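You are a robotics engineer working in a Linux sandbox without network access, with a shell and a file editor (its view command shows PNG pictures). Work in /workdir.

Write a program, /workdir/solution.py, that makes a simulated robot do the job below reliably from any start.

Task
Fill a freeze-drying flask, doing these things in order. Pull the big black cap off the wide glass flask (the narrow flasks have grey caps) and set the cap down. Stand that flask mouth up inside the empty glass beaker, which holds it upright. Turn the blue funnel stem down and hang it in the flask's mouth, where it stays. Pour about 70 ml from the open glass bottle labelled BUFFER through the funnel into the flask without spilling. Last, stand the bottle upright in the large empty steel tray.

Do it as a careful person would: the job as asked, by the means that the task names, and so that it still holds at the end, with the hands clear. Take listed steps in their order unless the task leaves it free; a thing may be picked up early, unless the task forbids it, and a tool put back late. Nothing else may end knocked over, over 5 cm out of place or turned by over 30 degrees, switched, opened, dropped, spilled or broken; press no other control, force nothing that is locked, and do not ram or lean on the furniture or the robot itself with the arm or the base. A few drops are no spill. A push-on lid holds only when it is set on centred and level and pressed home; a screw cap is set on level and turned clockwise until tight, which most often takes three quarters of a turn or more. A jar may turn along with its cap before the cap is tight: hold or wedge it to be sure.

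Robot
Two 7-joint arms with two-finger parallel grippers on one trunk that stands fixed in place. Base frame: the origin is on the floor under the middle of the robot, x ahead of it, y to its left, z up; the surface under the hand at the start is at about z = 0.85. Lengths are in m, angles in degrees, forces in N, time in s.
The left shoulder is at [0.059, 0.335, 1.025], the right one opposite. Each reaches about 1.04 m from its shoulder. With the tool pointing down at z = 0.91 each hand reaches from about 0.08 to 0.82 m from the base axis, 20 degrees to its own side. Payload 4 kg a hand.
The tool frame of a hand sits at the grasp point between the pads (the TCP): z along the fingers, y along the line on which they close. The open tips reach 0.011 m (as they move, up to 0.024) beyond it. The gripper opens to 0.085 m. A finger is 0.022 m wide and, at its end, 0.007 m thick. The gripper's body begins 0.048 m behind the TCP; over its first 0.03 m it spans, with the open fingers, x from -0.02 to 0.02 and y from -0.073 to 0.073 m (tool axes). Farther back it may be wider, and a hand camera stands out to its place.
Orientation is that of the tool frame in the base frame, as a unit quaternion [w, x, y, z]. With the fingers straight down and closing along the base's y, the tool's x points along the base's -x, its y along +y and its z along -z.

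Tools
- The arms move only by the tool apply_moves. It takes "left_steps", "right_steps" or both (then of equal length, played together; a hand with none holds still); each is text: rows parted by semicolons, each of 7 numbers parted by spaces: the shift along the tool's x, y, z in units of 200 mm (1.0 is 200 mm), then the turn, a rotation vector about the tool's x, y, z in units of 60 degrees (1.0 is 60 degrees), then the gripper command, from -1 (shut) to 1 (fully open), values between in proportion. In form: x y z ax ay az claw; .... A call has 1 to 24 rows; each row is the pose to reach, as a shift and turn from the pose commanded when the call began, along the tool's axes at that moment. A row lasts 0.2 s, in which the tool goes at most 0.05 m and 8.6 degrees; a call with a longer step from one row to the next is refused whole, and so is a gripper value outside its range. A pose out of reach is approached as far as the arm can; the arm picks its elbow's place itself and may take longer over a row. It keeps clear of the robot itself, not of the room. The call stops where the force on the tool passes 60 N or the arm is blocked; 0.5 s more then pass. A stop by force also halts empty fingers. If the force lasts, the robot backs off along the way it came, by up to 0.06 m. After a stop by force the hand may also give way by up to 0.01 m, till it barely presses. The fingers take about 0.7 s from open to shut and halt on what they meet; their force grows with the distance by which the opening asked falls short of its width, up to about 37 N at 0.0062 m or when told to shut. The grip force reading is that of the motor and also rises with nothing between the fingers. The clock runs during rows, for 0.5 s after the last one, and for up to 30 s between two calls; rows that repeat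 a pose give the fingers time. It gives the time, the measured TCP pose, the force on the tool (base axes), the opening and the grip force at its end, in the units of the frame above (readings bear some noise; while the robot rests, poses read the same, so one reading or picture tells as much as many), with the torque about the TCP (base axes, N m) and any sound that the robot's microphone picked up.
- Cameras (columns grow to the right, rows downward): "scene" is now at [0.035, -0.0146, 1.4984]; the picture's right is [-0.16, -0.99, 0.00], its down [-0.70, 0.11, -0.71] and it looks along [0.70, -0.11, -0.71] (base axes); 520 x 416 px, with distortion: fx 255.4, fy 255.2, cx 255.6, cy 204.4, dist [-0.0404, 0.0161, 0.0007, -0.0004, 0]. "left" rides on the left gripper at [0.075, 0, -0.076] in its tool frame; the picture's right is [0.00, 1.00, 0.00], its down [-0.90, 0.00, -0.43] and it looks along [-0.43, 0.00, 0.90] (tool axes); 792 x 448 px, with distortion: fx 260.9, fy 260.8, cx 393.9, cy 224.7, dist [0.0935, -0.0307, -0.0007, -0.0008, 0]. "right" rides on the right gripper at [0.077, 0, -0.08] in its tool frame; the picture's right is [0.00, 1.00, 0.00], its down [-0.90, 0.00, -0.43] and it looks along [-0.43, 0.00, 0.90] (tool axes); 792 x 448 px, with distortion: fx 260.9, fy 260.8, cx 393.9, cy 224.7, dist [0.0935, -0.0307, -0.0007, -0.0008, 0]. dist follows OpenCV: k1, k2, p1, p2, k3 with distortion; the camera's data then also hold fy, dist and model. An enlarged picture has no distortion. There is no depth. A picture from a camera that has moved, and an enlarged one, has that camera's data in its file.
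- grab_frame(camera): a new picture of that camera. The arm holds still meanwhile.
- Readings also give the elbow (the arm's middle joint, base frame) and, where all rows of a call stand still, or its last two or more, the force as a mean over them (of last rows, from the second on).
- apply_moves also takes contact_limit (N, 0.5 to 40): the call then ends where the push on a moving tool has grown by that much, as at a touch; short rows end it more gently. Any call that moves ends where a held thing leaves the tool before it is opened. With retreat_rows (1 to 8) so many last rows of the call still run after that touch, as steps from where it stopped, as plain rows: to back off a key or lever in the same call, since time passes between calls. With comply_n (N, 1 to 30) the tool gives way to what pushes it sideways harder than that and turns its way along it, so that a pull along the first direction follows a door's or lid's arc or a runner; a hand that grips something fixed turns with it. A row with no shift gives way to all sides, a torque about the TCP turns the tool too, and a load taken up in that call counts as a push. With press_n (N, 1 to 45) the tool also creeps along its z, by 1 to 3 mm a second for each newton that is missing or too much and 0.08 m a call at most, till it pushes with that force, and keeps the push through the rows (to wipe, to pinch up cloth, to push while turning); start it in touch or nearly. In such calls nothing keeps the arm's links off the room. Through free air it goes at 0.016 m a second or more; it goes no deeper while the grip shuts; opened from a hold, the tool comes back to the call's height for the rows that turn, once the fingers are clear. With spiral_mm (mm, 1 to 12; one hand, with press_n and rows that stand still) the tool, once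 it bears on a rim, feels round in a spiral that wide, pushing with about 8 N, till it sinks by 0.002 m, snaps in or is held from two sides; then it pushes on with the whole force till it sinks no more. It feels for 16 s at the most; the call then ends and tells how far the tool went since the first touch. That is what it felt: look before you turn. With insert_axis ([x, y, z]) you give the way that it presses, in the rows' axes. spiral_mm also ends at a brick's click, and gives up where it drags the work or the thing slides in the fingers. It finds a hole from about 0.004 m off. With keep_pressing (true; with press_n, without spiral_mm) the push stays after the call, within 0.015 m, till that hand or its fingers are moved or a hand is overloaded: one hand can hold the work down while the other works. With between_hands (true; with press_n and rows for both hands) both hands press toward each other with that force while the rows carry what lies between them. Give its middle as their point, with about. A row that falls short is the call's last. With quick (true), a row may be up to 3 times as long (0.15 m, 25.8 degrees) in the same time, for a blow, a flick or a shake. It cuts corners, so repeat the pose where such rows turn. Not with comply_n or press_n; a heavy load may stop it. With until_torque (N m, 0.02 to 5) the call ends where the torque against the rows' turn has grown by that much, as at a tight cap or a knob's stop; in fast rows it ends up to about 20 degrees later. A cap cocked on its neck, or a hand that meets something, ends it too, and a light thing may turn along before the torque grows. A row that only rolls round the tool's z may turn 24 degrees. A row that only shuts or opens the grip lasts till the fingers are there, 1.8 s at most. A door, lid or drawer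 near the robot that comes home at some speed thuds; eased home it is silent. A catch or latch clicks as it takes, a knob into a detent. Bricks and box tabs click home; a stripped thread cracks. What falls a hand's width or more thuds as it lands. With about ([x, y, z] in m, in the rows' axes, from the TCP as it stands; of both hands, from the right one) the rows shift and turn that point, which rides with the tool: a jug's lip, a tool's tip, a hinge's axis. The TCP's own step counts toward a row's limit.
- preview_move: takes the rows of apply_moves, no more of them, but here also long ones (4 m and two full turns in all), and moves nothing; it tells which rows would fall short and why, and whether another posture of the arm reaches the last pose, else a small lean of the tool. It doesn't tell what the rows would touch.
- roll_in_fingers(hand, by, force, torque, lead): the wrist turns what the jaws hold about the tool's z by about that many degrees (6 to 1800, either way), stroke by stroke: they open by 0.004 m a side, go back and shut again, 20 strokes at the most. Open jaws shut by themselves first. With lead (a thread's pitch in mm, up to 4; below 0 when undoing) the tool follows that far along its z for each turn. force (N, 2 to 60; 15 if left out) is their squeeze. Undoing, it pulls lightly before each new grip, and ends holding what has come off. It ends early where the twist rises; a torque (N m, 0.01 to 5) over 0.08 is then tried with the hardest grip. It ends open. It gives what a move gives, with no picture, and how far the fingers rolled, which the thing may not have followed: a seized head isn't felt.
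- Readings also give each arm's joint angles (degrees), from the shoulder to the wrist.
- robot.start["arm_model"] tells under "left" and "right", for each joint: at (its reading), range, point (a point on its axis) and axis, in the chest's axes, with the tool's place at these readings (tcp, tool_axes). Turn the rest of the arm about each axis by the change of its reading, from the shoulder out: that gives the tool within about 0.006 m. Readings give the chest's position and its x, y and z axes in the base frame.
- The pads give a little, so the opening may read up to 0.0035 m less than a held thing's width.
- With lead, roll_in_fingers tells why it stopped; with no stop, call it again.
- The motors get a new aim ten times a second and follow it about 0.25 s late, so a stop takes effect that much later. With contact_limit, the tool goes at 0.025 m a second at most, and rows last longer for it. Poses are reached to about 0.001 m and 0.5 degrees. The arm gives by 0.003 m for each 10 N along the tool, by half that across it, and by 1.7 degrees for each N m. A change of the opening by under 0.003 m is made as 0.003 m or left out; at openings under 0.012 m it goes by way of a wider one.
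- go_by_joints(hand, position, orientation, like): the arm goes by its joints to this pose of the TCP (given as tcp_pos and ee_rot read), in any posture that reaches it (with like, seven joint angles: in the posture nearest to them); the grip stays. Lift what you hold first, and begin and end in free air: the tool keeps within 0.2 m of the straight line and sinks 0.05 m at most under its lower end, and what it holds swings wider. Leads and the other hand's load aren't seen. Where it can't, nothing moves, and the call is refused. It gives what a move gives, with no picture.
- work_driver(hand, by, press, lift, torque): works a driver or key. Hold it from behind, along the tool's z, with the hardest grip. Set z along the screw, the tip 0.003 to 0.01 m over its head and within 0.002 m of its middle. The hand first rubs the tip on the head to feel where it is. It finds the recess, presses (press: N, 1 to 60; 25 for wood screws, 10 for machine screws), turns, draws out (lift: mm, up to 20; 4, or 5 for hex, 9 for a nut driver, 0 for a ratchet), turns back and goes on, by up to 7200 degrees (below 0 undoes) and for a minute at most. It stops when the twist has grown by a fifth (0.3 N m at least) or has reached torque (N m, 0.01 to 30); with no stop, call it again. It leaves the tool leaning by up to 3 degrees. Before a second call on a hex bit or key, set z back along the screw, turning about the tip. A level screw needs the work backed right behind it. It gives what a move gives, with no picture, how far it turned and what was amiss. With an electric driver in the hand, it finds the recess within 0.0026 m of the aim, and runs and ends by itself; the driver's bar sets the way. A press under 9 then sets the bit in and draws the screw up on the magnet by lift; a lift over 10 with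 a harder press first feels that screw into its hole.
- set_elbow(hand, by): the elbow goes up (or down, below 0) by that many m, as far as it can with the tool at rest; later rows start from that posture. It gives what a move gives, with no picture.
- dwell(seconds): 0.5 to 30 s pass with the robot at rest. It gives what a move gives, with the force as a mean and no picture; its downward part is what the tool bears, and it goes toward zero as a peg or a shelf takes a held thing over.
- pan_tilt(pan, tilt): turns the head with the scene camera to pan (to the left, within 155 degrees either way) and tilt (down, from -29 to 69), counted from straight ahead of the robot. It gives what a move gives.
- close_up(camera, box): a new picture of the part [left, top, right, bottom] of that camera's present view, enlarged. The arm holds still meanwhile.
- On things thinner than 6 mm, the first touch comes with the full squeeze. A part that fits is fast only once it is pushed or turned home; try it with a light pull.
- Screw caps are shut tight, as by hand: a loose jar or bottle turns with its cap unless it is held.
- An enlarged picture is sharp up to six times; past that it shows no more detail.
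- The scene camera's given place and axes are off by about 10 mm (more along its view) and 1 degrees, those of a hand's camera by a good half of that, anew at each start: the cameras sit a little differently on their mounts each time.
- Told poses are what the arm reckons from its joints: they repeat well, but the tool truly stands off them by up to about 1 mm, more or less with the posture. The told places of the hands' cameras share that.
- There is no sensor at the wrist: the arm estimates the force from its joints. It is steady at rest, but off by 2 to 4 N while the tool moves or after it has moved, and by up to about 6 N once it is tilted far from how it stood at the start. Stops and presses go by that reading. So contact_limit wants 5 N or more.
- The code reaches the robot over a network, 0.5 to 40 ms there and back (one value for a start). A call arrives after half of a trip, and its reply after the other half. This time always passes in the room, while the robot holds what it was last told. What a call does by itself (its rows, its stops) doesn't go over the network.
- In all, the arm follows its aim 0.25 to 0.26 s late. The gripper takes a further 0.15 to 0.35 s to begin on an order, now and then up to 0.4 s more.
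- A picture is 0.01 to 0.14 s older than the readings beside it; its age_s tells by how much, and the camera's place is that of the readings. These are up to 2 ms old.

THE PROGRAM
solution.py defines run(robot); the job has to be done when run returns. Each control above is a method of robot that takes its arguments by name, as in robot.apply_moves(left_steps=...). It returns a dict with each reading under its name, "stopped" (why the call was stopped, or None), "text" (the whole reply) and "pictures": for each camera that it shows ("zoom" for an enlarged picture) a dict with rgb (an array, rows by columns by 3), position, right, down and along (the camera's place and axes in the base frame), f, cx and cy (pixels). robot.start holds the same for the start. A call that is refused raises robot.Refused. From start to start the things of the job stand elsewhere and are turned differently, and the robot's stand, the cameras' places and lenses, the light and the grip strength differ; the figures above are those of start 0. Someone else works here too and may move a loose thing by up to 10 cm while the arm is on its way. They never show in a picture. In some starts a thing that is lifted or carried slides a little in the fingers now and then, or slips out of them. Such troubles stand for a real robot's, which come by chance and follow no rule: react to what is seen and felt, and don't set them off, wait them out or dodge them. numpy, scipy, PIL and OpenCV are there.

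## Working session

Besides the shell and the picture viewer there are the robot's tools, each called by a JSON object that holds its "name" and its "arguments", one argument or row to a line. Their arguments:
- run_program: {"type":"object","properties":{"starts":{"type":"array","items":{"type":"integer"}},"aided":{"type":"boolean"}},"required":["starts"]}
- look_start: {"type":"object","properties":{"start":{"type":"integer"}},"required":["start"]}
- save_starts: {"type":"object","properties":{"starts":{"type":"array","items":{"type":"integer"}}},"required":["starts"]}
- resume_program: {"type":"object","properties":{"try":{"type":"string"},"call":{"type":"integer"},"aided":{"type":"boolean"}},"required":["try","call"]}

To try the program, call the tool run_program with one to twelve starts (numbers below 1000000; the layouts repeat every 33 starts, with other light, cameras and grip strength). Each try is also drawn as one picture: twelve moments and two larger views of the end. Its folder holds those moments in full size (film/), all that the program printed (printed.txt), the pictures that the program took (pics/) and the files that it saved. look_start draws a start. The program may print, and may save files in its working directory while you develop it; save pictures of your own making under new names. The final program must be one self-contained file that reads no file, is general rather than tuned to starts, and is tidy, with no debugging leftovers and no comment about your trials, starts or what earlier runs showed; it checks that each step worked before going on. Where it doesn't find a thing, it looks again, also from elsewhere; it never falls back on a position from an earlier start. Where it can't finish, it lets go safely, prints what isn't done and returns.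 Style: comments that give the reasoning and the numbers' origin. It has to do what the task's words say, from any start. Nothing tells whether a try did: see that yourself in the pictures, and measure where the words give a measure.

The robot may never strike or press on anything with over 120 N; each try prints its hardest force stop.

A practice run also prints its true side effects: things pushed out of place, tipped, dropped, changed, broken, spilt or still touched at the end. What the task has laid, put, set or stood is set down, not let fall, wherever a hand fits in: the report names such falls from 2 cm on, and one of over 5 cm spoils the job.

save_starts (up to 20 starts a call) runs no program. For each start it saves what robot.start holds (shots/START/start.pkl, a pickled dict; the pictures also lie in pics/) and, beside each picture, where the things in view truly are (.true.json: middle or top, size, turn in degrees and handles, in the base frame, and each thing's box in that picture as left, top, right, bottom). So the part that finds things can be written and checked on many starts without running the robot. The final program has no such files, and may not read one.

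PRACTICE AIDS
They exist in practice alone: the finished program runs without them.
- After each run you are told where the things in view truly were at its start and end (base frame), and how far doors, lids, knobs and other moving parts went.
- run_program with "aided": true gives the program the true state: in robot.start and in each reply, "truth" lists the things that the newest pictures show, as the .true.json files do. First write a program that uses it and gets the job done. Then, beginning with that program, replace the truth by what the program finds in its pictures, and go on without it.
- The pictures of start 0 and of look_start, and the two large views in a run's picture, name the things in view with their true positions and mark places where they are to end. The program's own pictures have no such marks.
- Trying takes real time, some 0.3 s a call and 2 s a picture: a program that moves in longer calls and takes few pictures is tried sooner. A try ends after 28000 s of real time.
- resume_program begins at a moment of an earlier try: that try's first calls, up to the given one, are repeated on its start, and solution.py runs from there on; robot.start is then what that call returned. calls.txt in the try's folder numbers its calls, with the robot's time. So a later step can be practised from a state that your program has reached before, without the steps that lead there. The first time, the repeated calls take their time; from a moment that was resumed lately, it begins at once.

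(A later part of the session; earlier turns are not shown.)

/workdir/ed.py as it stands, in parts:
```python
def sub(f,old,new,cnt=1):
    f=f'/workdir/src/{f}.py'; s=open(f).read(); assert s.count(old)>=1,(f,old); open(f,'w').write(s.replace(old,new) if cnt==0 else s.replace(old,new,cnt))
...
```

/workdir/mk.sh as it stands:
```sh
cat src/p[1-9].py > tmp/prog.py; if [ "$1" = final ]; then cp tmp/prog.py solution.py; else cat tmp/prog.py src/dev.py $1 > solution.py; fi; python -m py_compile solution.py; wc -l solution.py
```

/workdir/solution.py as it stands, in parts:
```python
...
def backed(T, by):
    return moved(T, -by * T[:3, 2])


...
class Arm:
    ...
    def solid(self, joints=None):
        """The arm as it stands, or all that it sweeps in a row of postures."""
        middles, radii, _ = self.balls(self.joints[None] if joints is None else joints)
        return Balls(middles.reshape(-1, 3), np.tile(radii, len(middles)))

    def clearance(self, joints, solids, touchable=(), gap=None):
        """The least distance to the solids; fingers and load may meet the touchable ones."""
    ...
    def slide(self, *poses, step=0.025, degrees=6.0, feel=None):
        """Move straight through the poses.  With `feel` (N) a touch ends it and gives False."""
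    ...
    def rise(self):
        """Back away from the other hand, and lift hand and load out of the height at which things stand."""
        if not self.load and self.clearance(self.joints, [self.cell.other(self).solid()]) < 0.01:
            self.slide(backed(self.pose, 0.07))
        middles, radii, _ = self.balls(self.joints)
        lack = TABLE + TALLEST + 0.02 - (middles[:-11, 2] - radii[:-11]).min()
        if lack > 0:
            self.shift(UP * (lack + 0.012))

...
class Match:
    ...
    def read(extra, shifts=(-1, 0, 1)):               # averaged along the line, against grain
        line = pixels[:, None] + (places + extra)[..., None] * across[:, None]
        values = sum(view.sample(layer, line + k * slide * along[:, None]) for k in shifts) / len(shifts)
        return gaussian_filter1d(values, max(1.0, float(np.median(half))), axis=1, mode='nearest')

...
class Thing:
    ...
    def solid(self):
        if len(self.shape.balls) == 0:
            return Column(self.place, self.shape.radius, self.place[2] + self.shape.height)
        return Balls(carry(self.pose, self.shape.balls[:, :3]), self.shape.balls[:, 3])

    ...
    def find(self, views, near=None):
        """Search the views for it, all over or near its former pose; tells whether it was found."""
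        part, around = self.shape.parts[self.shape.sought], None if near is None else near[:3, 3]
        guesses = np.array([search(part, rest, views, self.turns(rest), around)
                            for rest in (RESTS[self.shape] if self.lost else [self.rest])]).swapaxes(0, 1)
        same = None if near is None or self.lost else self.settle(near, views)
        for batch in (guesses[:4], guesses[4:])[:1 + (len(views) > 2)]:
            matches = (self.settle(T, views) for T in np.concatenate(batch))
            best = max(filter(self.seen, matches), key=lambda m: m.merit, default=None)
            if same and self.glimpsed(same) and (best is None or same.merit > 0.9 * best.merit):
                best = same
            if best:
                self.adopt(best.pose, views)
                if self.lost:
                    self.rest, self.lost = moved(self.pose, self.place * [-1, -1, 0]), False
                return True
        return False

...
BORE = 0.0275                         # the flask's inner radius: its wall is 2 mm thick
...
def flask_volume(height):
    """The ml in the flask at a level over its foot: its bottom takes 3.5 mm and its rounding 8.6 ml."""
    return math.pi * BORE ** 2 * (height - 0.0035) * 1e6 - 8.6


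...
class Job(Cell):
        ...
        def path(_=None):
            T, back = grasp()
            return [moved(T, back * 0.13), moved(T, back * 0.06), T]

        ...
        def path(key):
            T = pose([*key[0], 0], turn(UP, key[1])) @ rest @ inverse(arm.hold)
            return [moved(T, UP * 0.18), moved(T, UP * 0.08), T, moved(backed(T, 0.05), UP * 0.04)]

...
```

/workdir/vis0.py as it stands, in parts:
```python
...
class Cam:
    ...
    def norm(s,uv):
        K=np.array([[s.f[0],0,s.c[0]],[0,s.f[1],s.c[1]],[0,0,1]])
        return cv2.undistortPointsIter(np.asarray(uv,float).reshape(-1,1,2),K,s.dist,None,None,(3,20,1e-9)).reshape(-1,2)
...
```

```bash
cd /workdir; grep -h "slipped" runs/01[5-9]_*/printed.txt runs/02[01]_*/printed.txt | sed 's/.*Trouble: //' | sort | uniq -c | sort -rn | head -40
```

```text
      2 the black cap slipped out of the right hand @62.
      1 the funnel slipped out of the right hand @130.
      1 the funnel slipped out of the left hand @114.
      1 the funnel slipped out of the left hand @111.
      1 the bottle slipped out of the right hand @173.
      1 the bottle slipped out of the right hand @164.
      1 the bottle slipped out of the right hand @156.
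```

```bash
cd /workdir; cp -r src tmp/src_v5; cat ed.py; cat > tmp/e1.py <<'EOF'
import sys; sys.path.insert(0,'.')
from ed import *
sub('p2','''        """Back away from the other hand, and lift hand and load out of the height at which things stand."""
        if not self.load and self.clearance(self.joints, [self.cell.other(self).solid()]) < 0.01:
            self.slide(backed(self.pose, 0.07))
''','''        """Back out of a handover, and lift hand and load out of the height at which things stand."""
        other = self.cell.other(self)
        meeting = np.linalg.norm((self.pose - other.pose)[:3, 3]) < 0.2
        if meeting and not self.load and self.clearance(self.joints, [other.solid()]) < 0.01:
            self.slide(backed(self.pose, 0.07))
''')
sub('p4','''        part, around = self.shape.parts[self.shape.sought], None''','''        if not views:
            return False
        part, around = self.shape.parts[self.shape.sought], None''')
sub('p6','''    """The ml in the flask at a level over its foot: its bottom takes 3.5 mm and its rounding 8.6 ml."""
    return math.pi * BORE ** 2 * (height - 0.0035) * 1e6 - 8.6
''','''    """The ml in the flask at a level over its foot.

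    Its bottom takes 3.5 mm and its rounding 8.6 ml; the 3 % bring that in line with the beaker's scale.
    """
    return 1.03 * (math.pi * BORE ** 2 * (height - 0.0035) * 1e6 - 8.6)
''')
EOF
python tmp/e1.py; sh mk.sh final; awk 'length>115{print FILENAME": "FNR": "length}' src/p*.py; python -m pyflakes solution.py 2>&1 | head; python -m pycodestyle --version 2>&1 | head -1
```

```text
def sub(f,old,new,cnt=1):
    f=f'/workdir/src/{f}.py'; s=open(f).read(); assert s.count(old)>=1,(f,old); open(f,'w').write(s.replace(old,new) if cnt==0 else s.replace(old,new,cnt))
def span(f,a,b,new):
    f=f'/workdir/src/{f}.py'; s=open(f).read(); i=s.index(a); j=s.index(b,i) if b else len(s); open(f,'w').write(s[:i]+new+s[j:])
1915 solution.py
src/p4.py: 45: 117
src/p5.py: 88: 119
src/p5.py: 103: 116
src/p5.py: 120: 116
src/p5.py: 228: 118
src/p6.py: 77: 117
src/p6.py: 128: 123
src/p6.py: 166: 119
src/p6.py: 171: 120
src/p6.py: 191: 117
src/p6.py: 248: 117
src/p6.py: 285: 116
src/p6.py: 311: 117
src/p6.py: 419: 119
python3.13: No module named pyflakes
python3.13: No module named pycodestyle
```

```bash
cd /workdir; cat > unused.py <<'EOF'
import ast,collections,re
s=open('solution.py').read(); t=ast.parse(s)
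defs=[]
for n in ast.walk(t):
    if isinstance(n,(ast.FunctionDef,ast.ClassDef)): defs.append(n.name)
    if isinstance(n,ast.Import): defs+= [a.asname or a.name for a in n.names]
    if isinstance(n,ast.ImportFrom): defs+= [a.asname or a.name for a in n.names]
loads=collections.Counter()
for n in ast.walk(t):
    if isinstance(n,ast.Name) and isinstance(n.ctx,ast.Load): loads[n.id]+=1
    if isinstance(n,ast.Attribute) and isinstance(n.ctx,ast.Load): loads[n.attr]+=1
for n in ast.walk(t):
    if isinstance(n,ast.Name) and isinstance(n.ctx,ast.Store): defs.append(n.id)
    if isinstance(n,ast.Attribute) and isinstance(n.ctx,ast.Store): defs.append(n.attr)
print(sorted({d for d in defs if not loads[d]}))
for f in ast.walk(t):
    if isinstance(f,ast.FunctionDef):
        st={n.id for n in ast.walk(f) if isinstance(n,ast.Name) and isinstance(n.ctx,ast.Store)}|{a.arg for a in f.args.args}
        ld={n.id for n in ast.walk(f) if isinstance(n,ast.Name) and isinstance(n.ctx,ast.Load)}
        if st-ld-{'_','self'}: print(f.name,st-ld-{'_','self'})
EOF
python unused.py; sh mk.sh; python mock.py 3 17 2>&1 | tail -5
```

```text
['_', 'run']
seen_from {'eye'}
1982 solution.py
3 ok   t 280 cpu 9 mem 145
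17 ok   t 269 cpu 10 mem 155
```

{"name": "run_program", "arguments": {
  "starts": [1320,1321,1322,1323,1324,1325,1326,1327,1328,1329,1330,1331],
  "aided": false
}}

```text
start 1320: the program ran to its end; ended at 517 s after 242 calls; force stops 0; side effects: none; picture: runs/024_start1320/film.png
truly, at the start (base frame, m): wide glass flask middle [0.76, 0.07, 0.885], turned -116.0 degrees; lab beaker middle [0.397, 0.073, 0.897], turned -139.0 degrees; funnel middle [0.383, 0.218, 0.912], turned -85.0 degrees; lab bottle middle [0.474, -0.416, 0.918], turned 4.0 degrees; steel instrument tray top [0.374, -0.105, 0.851], turned 92.0 degrees; steel instrument tray middle [0.374, -0.105, 0.861], turned 92.0 degrees; long-port rubber valve middle [0.713, 0.174, 0.869], turned -170.0 degrees; white tabbed stopper middle [0.718, 0.281, 0.865], turned 115.0 degrees; valve knob middle [0.734, 0.132, 0.869], turned to -0.0 degrees (shut 0.0, open 180.0); white tabbed stopper middle [0.713, 0.302, 0.862], turned -10.0 degrees; white tabbed stopper middle [0.706, 0.327, 0.863], turned 53.0 degrees; white tabbed stopper middle [0.738, 0.285, 0.863], turned 72.0 degrees; white tabbed stopper middle [0.726, 0.32, 0.863], turned -11.0 degrees; white tabbed stopper middle [0.734, 0.304, 0.863], turned -8.0 degrees; small zip bag middle [0.741, 0.299, 0.86]; white tabbed stopper middle [0.734, 0.337, 0.863], turned 75.0 degrees
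truly, at the end (base frame, m): wide glass flask middle [0.397, 0.074, 0.914], turned 95.0 degrees; lab beaker middle [0.398, 0.074, 0.897], turned -138.0 degrees; funnel middle [0.408, 0.073, 0.966], turned -2.0 degrees; lab bottle middle [0.376, -0.105, 0.919], turned 50.0 degrees; steel instrument tray top [0.374, -0.105, 0.851], turned 92.0 degrees
truly, parts that move: valve knob turns from 0 (shut) to 180 (open) degrees: -0 at the start, -0 to -0 on the way, -0 at the end; front carton flap turns from 0 (shut) to 180 (open) degrees: 104 at the start, 104 to 104 on the way, 104 at the end; back carton flap turns from 0 (shut) to 180 (open) degrees: 104 at the start, 104 to 104 on the way, 104 at the end; freeze dryer door turns from 0 (shut) to 115 (open) degrees: 0 at the start, 0 to 0 on the way, 0 at the end; valve knob turns from 0 (shut) to 180 (open) degrees: -0 at the start, -0 to -0 on the way, -0 at the end; valve knob turns from 0 (shut) to 180 (open) degrees: 0 at the start, 0 to 0 on the way, 0 at the end; cool key slides from 0 (shut) to 2 (open) mm: -0 at the start, -0 to -0 on the way, -0 at the end; freeze dryer power switch turns from 11 (shut) to -11 (open) degrees: 11 at the start, 11 to 11 on the way, 11 at the end
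200:28 203:54 206:69 Done; the flask holds about 69 ml.
real 918 cpu 80 calls 233 refused 9

start 1321: the program ran to its end; ended at 525 s after 244 calls; force stops 0; side effects: none; picture: runs/024_start1321/film.png
truly, at the start (base frame, m): wide glass flask middle [0.76, 0.02, 0.885], turned -116.0 degrees; lab beaker middle [0.423, 0.029, 0.897], turned 151.0 degrees; funnel middle [0.369, 0.285, 0.912], turned 54.0 degrees; lab bottle middle [0.551, -0.145, 0.918], turned -88.0 degrees; steel instrument tray top [0.494, -0.328, 0.851], turned -76.0 degrees; steel instrument tray middle [0.494, -0.328, 0.861], turned -76.0 degrees; cap middle [0.63, -0.42, 0.863], turned -90.0 degrees; white tabbed stopper middle [0.706, 0.278, 0.863], turned 53.0 degrees; white tabbed stopper middle [0.713, 0.252, 0.862], turned -10.0 degrees; white tabbed stopper middle [0.718, 0.231, 0.865], turned 115.0 degrees
truly, at the end (base frame, m): wide glass flask middle [0.421, 0.031, 0.914], turned 95.0 degrees; lab beaker middle [0.423, 0.029, 0.897], turned 151.0 degrees; funnel middle [0.421, 0.04, 0.966], turned 82.0 degrees; lab bottle middle [0.494, -0.327, 0.919], turned -100.0 degrees; steel instrument tray top [0.494, -0.328, 0.851], turned -76.0 degrees
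truly, parts that move: valve knob turns from 0 (shut) to 180 (open) degrees: -0 at the start, -0 to -0 on the way, -0 at the end; valve knob turns from 0 (shut) to 180 (open) degrees: 0 at the start, 0 to 0 on the way, 0 at the end; valve knob turns from 0 (shut) to 180 (open) degrees: -0 at the start, -0 to -0 on the way, -0 at the end; freeze dryer door turns from 0 (shut) to 115 (open) degrees: 0 at the start, 0 to 0 on the way, 0 at the end; front carton flap turns from 0 (shut) to 180 (open) degrees: 104 at the start, 104 to 104 on the way, 104 at the end
Trouble: the right hand got no good hold of the bottle @156.
210:27 213:52 216:66 219:70 Done; the flask holds about 70 ml.
real 927 cpu 69 calls 243 refused 1

start 1322: the program ran to its end; ended at 551 s after 243 calls; force stops 0; side effects: none; picture: runs/024_start1322/film.png
truly, at the start (base frame, m): wide glass flask middle [0.71, 0.02, 0.885], turned -116.0 degrees; lab beaker middle [0.431, -0.061, 0.897], turned -151.0 degrees; funnel middle [0.409, 0.165, 0.912], turned -171.0 degrees; lab bottle middle [0.463, -0.458, 0.918], turned -130.0 degrees; steel instrument tray top [0.411, -0.269, 0.851], turned 151.0 degrees; steel instrument tray middle [0.411, -0.269, 0.861], turned 151.0 degrees; long-port rubber valve middle [0.663, 0.124, 0.869], turned -170.0 degrees; white tabbed stopper middle [0.668, 0.231, 0.865], turned 115.0 degrees; white tabbed stopper middle [0.663, 0.252, 0.862], turned -10.0 degrees; white tabbed stopper middle [0.656, 0.278, 0.863], turned 53.0 degrees; cap middle [0.58, -0.42, 0.863], turned -90.0 degrees; valve knob middle [0.684, 0.082, 0.869], turned to -0.0 degrees (shut 0.0, open 180.0); white tabbed stopper middle [0.676, 0.27, 0.863],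 turned -11.0 degrees; white tabbed stopper middle [0.688, 0.235, 0.863], turned 72.0 degrees; white tabbed stopper middle [0.684, 0.255, 0.863], turned -8.0 degrees; small zip bag middle [0.691, 0.249, 0.86]
truly, at the end (base frame, m): wide glass flask middle [0.427, -0.061, 0.914], turned 96.0 degrees; lab beaker middle [0.43, -0.06, 0.897], turned -151.0 degrees; funnel middle [0.436, -0.06, 0.965], turned 7.0 degrees; lab bottle middle [0.412, -0.268, 0.919], turned -85.0 degrees; freeze dryer door middle [0.686, -0.602, 1.03], turned to 0.0 degrees (shut 0.0, open 115.0)
truly, parts that move: valve knob turns from 0 (shut) to 180 (open) degrees: -0 at the start, -0 to -0 on the way, -0 at the end; freeze dryer door turns from 0 (shut) to 115 (open) degrees: 0 at the start, 0 to 0 on the way, 0 at the end; front carton flap turns from 0 (shut) to 180 (open) degrees: 104 at the start, 104 to 104 on the way, 104 at the end; back carton flap turns from 0 (shut) to 180 (open) degrees: 104 at the start, 104 to 104 on the way, 104 at the end; valve knob turns from 0 (shut) to 180 (open) degrees: -0 at the start, -0 to -0 on the way, -0 at the end; valve knob turns from 0 (shut) to 180 (open) degrees: 0 at the start, 0 to 0 on the way, 0 at the end; cool key slides from 0 (shut) to 2 (open) mm: -0 at the start, -0 to -0 on the way, -0 at the end; freeze dryer power switch turns from 11 (shut) to -11 (open) degrees: 11 at the start, 11 to 11 on the way, 11 at the end
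200:24 203:42 206:60 209:63 212:65 215:69 Done; the flask holds about 69 ml.
real 960 cpu 79 calls 242 refused 1

start 1323: the program ran to its end; ended at 490 s after 235 calls; force stops 0; side effects: none; picture: runs/024_start1323/film.png
truly, at the start (base frame, m): wide glass flask middle [0.76, 0.07, 0.885], turned -116.0 degrees; lab beaker middle [0.475, -0.058, 0.897], turned -77.0 degrees; funnel middle [0.429, 0.162, 0.912], turned 170.0 degrees; lab bottle middle [0.533, -0.246, 0.918], turned 91.0 degrees; steel instrument tray top [0.378, -0.264, 0.851], turned 64.0 degrees; steel instrument tray middle [0.378, -0.264, 0.861], turned 64.0 degrees; cap middle [0.63, -0.37, 0.863], turned -90.0 degrees
truly, at the end (base frame, m): wide glass flask middle [0.472, -0.059, 0.914], turned 95.0 degrees; lab beaker middle [0.473, -0.058, 0.897], turned -78.0 degrees; funnel middle [0.479, -0.054, 0.965], turned 40.0 degrees; lab bottle middle [0.378, -0.265, 0.919], turned 105.0 degrees; steel instrument tray top [0.378, -0.264, 0.851], turned 64.0 degrees
truly, parts that move: valve knob turns from 0 (shut) to 180 (open) degrees: -0 at the start, -0 to -0 on the way, -0 at the end; freeze dryer door turns from 0 (shut) to 115 (open) degrees: 0 at the start, 0 to 0 on the way, 0 at the end; valve knob turns from 0 (shut) to 180 (open) degrees: -0 at the start, -0 to -0 on the way, -0 at the end; valve knob turns from 0 (shut) to 180 (open) degrees: 0 at the start, 0 to 0 on the way, 0 at the end; cool key slides from 0 (shut) to 2 (open) mm: -0 at the start, -0 to -0 on the way, -0 at the end
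201:39 204:59 207:69 Done; the flask holds about 69 ml.
real 805 cpu 62 calls 232 refused 3

start 1324: the program ran to its end; ended at 537 s after 245 calls; force stops 0; side effects: none; picture: runs/024_start1324/film.png
truly, at the start (base frame, m): wide glass flask middle [0.76, 0.12, 0.885], turned -116.0 degrees; lab beaker middle [0.472, 0.286, 0.897], turned 64.0 degrees; funnel middle [0.391, 0.156, 0.912], turned -176.0 degrees; lab bottle middle [0.528, -0.133, 0.918], turned -37.0 degrees; steel instrument tray top [0.436, -0.297, 0.851], turned 165.0 degrees; steel instrument tray middle [0.436, -0.297, 0.861], turned 165.0 degrees; long-port rubber valve middle [0.713, 0.224, 0.869], turned -170.0 degrees; white tabbed stopper middle [0.718, 0.331, 0.865], turned 115.0 degrees; white tabbed stopper middle [0.713, 0.352, 0.862], turned -10.0 degrees; valve knob middle [0.734, 0.182, 0.869], turned to -0.0 degrees (shut 0.0, open 180.0); white tabbed stopper middle [0.706, 0.377, 0.863], turned 53.0 degrees; white tabbed stopper middle [0.738, 0.335, 0.863], turned 72.0 degrees; white tabbed stopper middle [0.726, 0.37, 0.863], turned -11.0 degrees
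truly, at the end (base frame, m): wide glass flask middle [0.47, 0.294, 0.914], turned 106.0 degrees; lab beaker middle [0.47, 0.291, 0.897], turned 65.0 degrees; funnel middle [0.474, 0.301, 0.965], turned 58.0 degrees; lab bottle middle [0.434, -0.296, 0.919], turned -46.0 degrees
truly, parts that move: valve knob turns from 0 (shut) to 180 (open) degrees: -0 at the start, -0 to -0 on the way, -0 at the end; freeze dryer door turns from 0 (shut) to 115 (open) degrees: 0 at the start, 0 to 0 on the way, 0 at the end; valve knob turns from 0 (shut) to 180 (open) degrees: -0 at the start, -0 to -0 on the way, -0 at the end; valve knob turns from 0 (shut) to 180 (open) degrees: 0 at the start, 0 to 0 on the way, 0 at the end; freeze dryer power switch turns from 11 (shut) to -11 (open) degrees: 11 at the start, 11 to 11 on the way, 11 at the end; cool key slides from 0 (shut) to 2 (open) mm: -0 at the start, -0 to -0 on the way, -0 at the end
200:24 203:48 206:61 209:65 212:71 Done; the flask holds about 71 ml.
real 938 cpu 69 calls 243 refused 2

start 1325: the program ran to its end; ended at 794 s after 343 calls; force stops 0; side effects: none; picture: runs/024_start1325/film.png
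truly, at the start (base frame, m): wide glass flask middle [0.76, 0.07, 0.885], turned -116.0 degrees; lab beaker middle [0.387, 0.0, 0.897], turned -39.0 degrees; funnel middle [0.52, 0.252, 0.912], turned -67.0 degrees; lab bottle middle [0.711, -0.381, 0.918], turned -159.0 degrees; steel instrument tray top [0.381, -0.327, 0.851], turned 115.0 degrees; steel instrument tray middle [0.381, -0.327, 0.861], turned 115.0 degrees; cap middle [0.63, -0.37, 0.863], turned -90.0 degrees; long-port rubber valve middle [0.713, 0.174, 0.869], turned -170.0 degrees; valve knob middle [0.734, 0.132, 0.869], turned to -0.0 degrees (shut 0.0, open 180.0); white tabbed stopper middle [0.718, 0.281, 0.865], turned 115.0 degrees; white tabbed stopper middle [0.713, 0.302, 0.862], turned -10.0 degrees; white tabbed stopper middle [0.706, 0.327, 0.863], turned 53.0 degrees; white tabbed stopper middle [0.738, 0.285, 0.863], turned 72.0 degrees; white tabbed stopper middle [0.726, 0.32, 0.863], turned -11.0 degrees; white tabbed stopper middle [0.734, 0.304, 0.863], turned -8.0 degrees; small zip bag middle [0.741, 0.299, 0.86]
truly, at the end (base frame, m): wide glass flask middle [0.387, 0.003, 0.914], turned 93.0 degrees; lab beaker middle [0.386, 0.003, 0.897], turned -37.0 degrees; funnel middle [0.387, 0.012, 0.966], turned 85.0 degrees; lab bottle middle [0.38, -0.329, 0.919], turned 0.0 degrees; steel instrument tray top [0.381, -0.327, 0.851], turned 115.0 degrees; steel instrument tray middle [0.381, -0.327, 0.861], turned 115.0 degrees
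truly, parts that move: valve knob turns from 0 (shut) to 180 (open) degrees: -0 at the start, -0 to -0 on the way, -0 at the end; front carton flap turns from 0 (shut) to 180 (open) degrees: 104 at the start, 104 to 104 on the way, 104 at the end; back carton flap turns from 0 (shut) to 180 (open) degrees: 104 at the start, 104 to 104 on the way, 104 at the end; freeze dryer door turns from 0 (shut) to 115 (open) degrees: 0 at the start, 0 to 0 on the way, 0 at the end; valve knob turns from 0 (shut) to 180 (open) degrees: -0 at the start, -0 to -0 on the way, -0 at the end; valve knob turns from 0 (shut) to 180 (open) degrees: 0 at the start, 0 to 0 on the way, 0 at the end; cool key slides from 0 (shut) to 2 (open) mm: -0 at the start, -0 to -0 on the way, -0 at the end; freeze dryer power switch turns from 11 (shut) to -11 (open) degrees: 11 at the start, 11 to 11 on the way, 11 at the end
  STOPPED 55 apply_moves stopped in row 8 (right hand): the held thing left the tool; the commanded pose is now the measured one
  heard 55 pop, thud
Trouble: the black cap was not found @82.
Trouble: the black cap was not found @106.
Trouble: the black cap was not found @128.
Trouble: the black cap was not found @153.
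The cap could not be picked up again; it stays where it fell.
Trouble: the funnel is not where it was @190.
  [199 hunt funnel None]297:31 300:55 303:65 306:68 Done; the flask holds about 68 ml.
real 1036 cpu 145 calls 331 refused 12

start 1326: the program ran to its end; ended at 574 s after 268 calls; force stops 0; side effects: none; picture: runs/024_start1326/film.png
truly, at the start (base frame, m): wide glass flask middle [0.81, 0.07, 0.885], turned -116.0 degrees; lab beaker middle [0.591, -0.207, 0.897], turned -95.0 degrees; funnel middle [0.476, 0.17, 0.912], turned 95.0 degrees; lab bottle middle [0.508, -0.395, 0.918], turned -111.0 degrees; steel instrument tray top [0.43, -0.195, 0.851], turned 61.0 degrees; steel instrument tray middle [0.43, -0.195, 0.861], turned 61.0 degrees; cap middle [0.68, -0.37, 0.863], turned -90.0 degrees
truly, at the end (base frame, m): wide glass flask middle [0.588, -0.205, 0.914], turned 93.0 degrees; lab beaker middle [0.589, -0.204, 0.897], turned -95.0 degrees; funnel middle [0.595, -0.199, 0.965], turned 40.0 degrees; lab bottle middle [0.43, -0.195, 0.919], turned -63.0 degrees; steel instrument tray top [0.43, -0.195, 0.851], turned 61.0 degrees
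truly, parts that move: valve knob turns from 0 (shut) to 180 (open) degrees: -0 at the start, -0 to -0 on the way, -0 at the end; front carton flap turns from 0 (shut) to 180 (open) degrees: 104 at the start, 104 to 104 on the way, 104 at the end; back carton flap turns from 0 (shut) to 180 (open) degrees: 104 at the start, 104 to 104 on the way, 104 at the end; freeze dryer door turns from 0 (shut) to 115 (open) degrees: 0 at the start, 0 to 0 on the way, 0 at the end; valve knob turns from 0 (shut) to 180 (open) degrees: -0 at the start, -0 to -0 on the way, -0 at the end; valve knob turns from 0 (shut) to 180 (open) degrees: 0 at the start, 0 to 0 on the way, 0 at the end; cool key slides from 0 (shut) to 2 (open) mm: -0 at the start, -0 to -0 on the way, -0 at the end; freeze dryer power switch turns from 11 (shut) to -11 (open) degrees: 11 at the start, 11 to 11 on the way, 11 at the end
  STOPPED 115 go_by_joints stopped (left hand): the held thing left the tool; the commanded pose is now the measured one
  heard 115 thud
Trouble: the funnel slipped out of the left hand @116.
  [126 hunt funnel None]229:31 232:54 235:64 238:69 Done; the flask holds about 69 ml.
real 971 cpu 65 calls 265 refused 3

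start 1327: the program ran to its end; ended at 586 s after 266 calls; force stops 0; side effects: none; picture: runs/024_start1327/film.png
truly, at the start (base frame, m): wide glass flask middle [0.81, 0.07, 0.885], turned -116.0 degrees; lab beaker middle [0.493, -0.057, 0.897], turned -174.0 degrees; funnel middle [0.528, 0.063, 0.912], turned 2.0 degrees; lab bottle middle [0.488, -0.427, 0.918], turned 98.0 degrees; steel instrument tray top [0.492, -0.233, 0.851], turned 14.0 degrees; steel instrument tray middle [0.492, -0.233, 0.861], turned 14.0 degrees
truly, at the end (base frame, m): wide glass flask middle [0.49, -0.057, 0.914], turned 96.0 degrees; lab beaker middle [0.493, -0.057, 0.897], turned -174.0 degrees; funnel middle [0.494, -0.05, 0.965], turned 58.0 degrees; lab bottle middle [0.493, -0.233, 0.919], turned 129.0 degrees; steel instrument tray top [0.492, -0.233, 0.851], turned 14.0 degrees
truly, parts that move: valve knob turns from 0 (shut) to 180 (open) degrees: -0 at the start, -0 to -0 on the way, -0 at the end; freeze dryer door turns from 0 (shut) to 115 (open) degrees: 0 at the start, 0 to 0 on the way, 0 at the end; valve knob turns from 0 (shut) to 180 (open) degrees: -0 at the start, -0 to -0 on the way, -0 at the end; valve knob turns from 0 (shut) to 180 (open) degrees: 0 at the start, 0 to 0 on the way, 0 at the end; front carton flap turns from 0 (shut) to 180 (open) degrees: 104 at the start, 104 to 104 on the way, 104 at the end; cool key slides from 0 (shut) to 2 (open) mm: -0 at the start, -0 to -0 on the way, -0 at the end; freeze dryer power switch turns from 11 (shut) to -11 (open) degrees: 11 at the start, 11 to 11 on the way, 11 at the end; vent valve turns from 0 (shut) to 90 (open) degrees: 0 at the start, 0 to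 0 on the way, 0 at the end
Trouble: the beaker is not where it was @165.
  [180 hunt beaker None]226:38 229:62 232:65 235:66 238:72 Done; the flask holds about 72 ml.
real 987 cpu 73 calls 265 refused 1

start 1328: the program ran to its end; ended at 657 s after 311 calls; force stops 0; side effects: none; picture: runs/024_start1328/film.png
truly, at the start (base frame, m): wide glass flask middle [0.76, 0.07, 0.885], turned -116.0 degrees; lab beaker middle [0.391, -0.028, 0.897], turned 146.0 degrees; funnel middle [0.429, 0.298, 0.912], turned -128.0 degrees; lab bottle middle [0.517, -0.207, 0.918], turned 59.0 degrees; steel instrument tray top [0.384, -0.407, 0.851], turned 127.0 degrees; steel instrument tray middle [0.384, -0.407, 0.861], turned 127.0 degrees
truly, at the end (base frame, m): wide glass flask middle [0.392, -0.023, 0.914], turned 79.0 degrees; lab beaker middle [0.393, -0.025, 0.897], turned 145.0 degrees; funnel middle [0.4, -0.022, 0.965], turned 8.0 degrees; lab bottle middle [0.384, -0.408, 0.919], turned 75.0 degrees; steel instrument tray top [0.384, -0.407, 0.851], turned 127.0 degrees; steel instrument tray middle [0.384, -0.407, 0.861], turned 127.0 degrees
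truly, parts that move: valve knob turns from 0 (shut) to 180 (open) degrees: -0 at the start, -0 to -0 on the way, -0 at the end; front carton flap turns from 0 (shut) to 180 (open) degrees: 104 at the start, 104 to 104 on the way, 104 at the end; back carton flap turns from 0 (shut) to 180 (open) degrees: 104 at the start, 104 to 104 on the way, 104 at the end; freeze dryer door turns from 0 (shut) to 115 (open) degrees: 0 at the start, 0 to 0 on the way, 0 at the end; valve knob turns from 0 (shut) to 180 (open) degrees: -0 at the start, -0 to -0 on the way, -0 at the end; valve knob turns from 0 (shut) to 180 (open) degrees: 0 at the start, 0 to 0 on the way, 0 at the end; cool key slides from 0 (shut) to 2 (open) mm: -0 at the start, -0 to -0 on the way, -0 at the end; vacuum key slides from 0 (shut) to 2 (open) mm: -0 at the start, -0 to -0 on the way, -0 at the end
  STOPPED 60 apply_moves stopped in row 4 (right hand): the held thing left the tool; the commanded pose is now the measured one
  heard 60 thud
Trouble: the black cap slipped out of the right hand @61.
  [71 hunt black cap None]  STOPPED 79 apply_moves stopped in row 4 (right hand): the held thing left the tool; the commanded pose is now the measured one
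Trouble: the black cap slipped out of the right hand @82.
  [91 hunt black cap None]Trouble: the funnel is not where it was @151.
  [160 hunt funnel None]261:32 264:60 267:66 270:70 Done; the flask holds about 70 ml.
real 1018 cpu 80 calls 296 refused 15

start 1329: the program ran to its end; ended at 518 s after 242 calls; force stops 0; side effects: none; picture: runs/024_start1329/film.png
truly, at the start (base frame, m): wide glass flask middle [0.76, 0.02, 0.885], turned -116.0 degrees; lab beaker middle [0.377, 0.044, 0.897], turned -4.0 degrees; funnel middle [0.53, 0.164, 0.912], turned 139.0 degrees; lab bottle middle [0.526, -0.452, 0.918], turned 121.0 degrees; steel instrument tray top [0.39, -0.205, 0.851], turned 85.0 degrees; steel instrument tray middle [0.39, -0.205, 0.861], turned 85.0 degrees; cap middle [0.63, -0.42, 0.863], turned -90.0 degrees
truly, at the end (base frame, m): wide glass flask middle [0.378, 0.045, 0.914], turned 94.0 degrees; lab beaker middle [0.377, 0.045, 0.897], turned -4.0 degrees; funnel middle [0.384, 0.051, 0.965], turned 42.0 degrees; lab bottle middle [0.389, -0.207, 0.919], turned -180.0 degrees; steel instrument tray top [0.39, -0.205, 0.851], turned 85.0 degrees
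truly, parts that move: valve knob turns from 0 (shut) to 180 (open) degrees: -0 at the start, -0 to -0 on the way, -0 at the end; front carton flap turns from 0 (shut) to 180 (open) degrees: 104 at the start, 104 to 104 on the way, 104 at the end; back carton flap turns from 0 (shut) to 180 (open) degrees: 104 at the start, 104 to 104 on the way, 104 at the end; valve knob turns from 0 (shut) to 180 (open) degrees: -0 at the start, -0 to -0 on the way, -0 at the end; valve knob turns from 0 (shut) to 180 (open) degrees: 0 at the start, 0 to 0 on the way, 0 at the end; freeze dryer door turns from 0 (shut) to 115 (open) degrees: 0 at the start, 0 to 0 on the way, 0 at the end; cool key slides from 0 (shut) to 2 (open) mm: -0 at the start, -0 to -0 on the way, -0 at the end; freeze dryer power switch turns from 11 (shut) to -11 (open) degrees: 11 at the start, 11 to 11 on the way, 11 at the end
202:38 205:58 208:65 211:67 214:67 217:73 Done; the flask holds about 73 ml.
real 925 cpu 61 calls 241 refused 1

start 1330: the program ran to its end; ended at 599 s after 267 calls; force stops 0; side effects: none; picture: runs/024_start1330/film.png
truly, at the start (base frame, m): wide glass flask middle [0.81, 0.07, 0.885], turned -116.0 degrees; lab beaker middle [0.441, 0.14, 0.897], turned -4.0 degrees; funnel middle [0.503, 0.336, 0.912], turned 21.0 degrees; lab bottle middle [0.625, -0.454, 0.918], turned -91.0 degrees; steel instrument tray top [0.477, -0.319, 0.851], turned -79.0 degrees; steel instrument tray middle [0.477, -0.319, 0.861], turned -79.0 degrees
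truly, at the end (base frame, m): wide glass flask middle [0.444, 0.138, 0.914], turned 81.0 degrees; lab beaker middle [0.442, 0.139, 0.897], turned -4.0 degrees; funnel middle [0.449, 0.144, 0.965], turned 42.0 degrees; lab bottle middle [0.476, -0.319, 0.919], turned 41.0 degrees; steel instrument tray top [0.477, -0.319, 0.851], turned -79.0 degrees
truly, parts that move: valve knob turns from 0 (shut) to 180 (open) degrees: -0 at the start, -0 to -0 on the way, -0 at the end; front carton flap turns from 0 (shut) to 180 (open) degrees: 104 at the start, 104 to 104 on the way, 104 at the end; back carton flap turns from 0 (shut) to 180 (open) degrees: 104 at the start, 104 to 104 on the way, 104 at the end; freeze dryer door turns from 0 (shut) to 115 (open) degrees: 0 at the start, 0 to 0 on the way, 0 at the end; valve knob turns from 0 (shut) to 180 (open) degrees: -0 at the start, -0 to -0 on the way, -0 at the end; valve knob turns from 0 (shut) to 180 (open) degrees: 0 at the start, 0 to 0 on the way, 0 at the end; cool key slides from 0 (shut) to 2 (open) mm: -0 at the start, -0 to -0 on the way, -0 at the end; freeze dryer power switch turns from 11 (shut) to -11 (open) degrees: 11 at the start, 11 to 11 on the way, 11 at the end
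Trouble: the bottle is not where it was @85.
  [93 hunt bottle None]Trouble: the left hand got no good hold of the funnel @129.
230:24 233:44 236:58 239:67 242:70 Done; the flask holds about 70 ml.
real 967 cpu 83 calls 267 refused 0

start 1331: the program ran to its end; ended at 497 s after 234 calls; force stops 0; side effects: none; picture: runs/024_start1331/film.png
truly, at the start (base frame, m): wide glass flask middle [0.76, 0.07, 0.885], turned -116.0 degrees; lab beaker middle [0.517, -0.078, 0.897], turned -28.0 degrees; funnel middle [0.553, 0.365, 0.912], turned 49.0 degrees; lab bottle middle [0.753, -0.324, 0.918], turned -147.0 degrees; steel instrument tray top [0.39, -0.23, 0.851], turned -90.0 degrees; steel instrument tray middle [0.39, -0.23, 0.861], turned -90.0 degrees
truly, at the end (base frame, m): wide glass flask middle [0.519, -0.074, 0.914], turned 93.0 degrees; lab beaker middle [0.517, -0.074, 0.897], turned -26.0 degrees; funnel middle [0.518, -0.065, 0.966], turned 88.0 degrees; lab bottle middle [0.39, -0.231, 0.919], turned 165.0 degrees; steel instrument tray top [0.39, -0.23, 0.851], turned -90.0 degrees
truly, parts that move: valve knob turns from 0 (shut) to 180 (open) degrees: -0 at the start, -0 to -0 on the way, -0 at the end; front carton flap turns from 0 (shut) to 180 (open) degrees: 104 at the start, 104 to 104 on the way, 104 at the end; back carton flap turns from 0 (shut) to 180 (open) degrees: 104 at the start, 104 to 104 on the way, 104 at the end; freeze dryer door turns from 0 (shut) to 115 (open) degrees: 0 at the start, 0 to 0 on the way, 0 at the end; valve knob turns from 0 (shut) to 180 (open) degrees: -0 at the start, -0 to -0 on the way, -0 at the end; valve knob turns from 0 (shut) to 180 (open) degrees: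 0 at the start, 0 to 0 on the way, 0 at the end; cool key slides from 0 (shut) to 2 (open) mm: -0 at the start, -0 to -0 on the way, -0 at the end; freeze dryer power switch turns from 11 (shut) to -11 (open) degrees: 11 at the start, 11 to 11 on the way, 11 at the end
203:43 206:64 209:69 Done; the flask holds about 69 ml.
real 847 cpu 60 calls 234 refused 0
```

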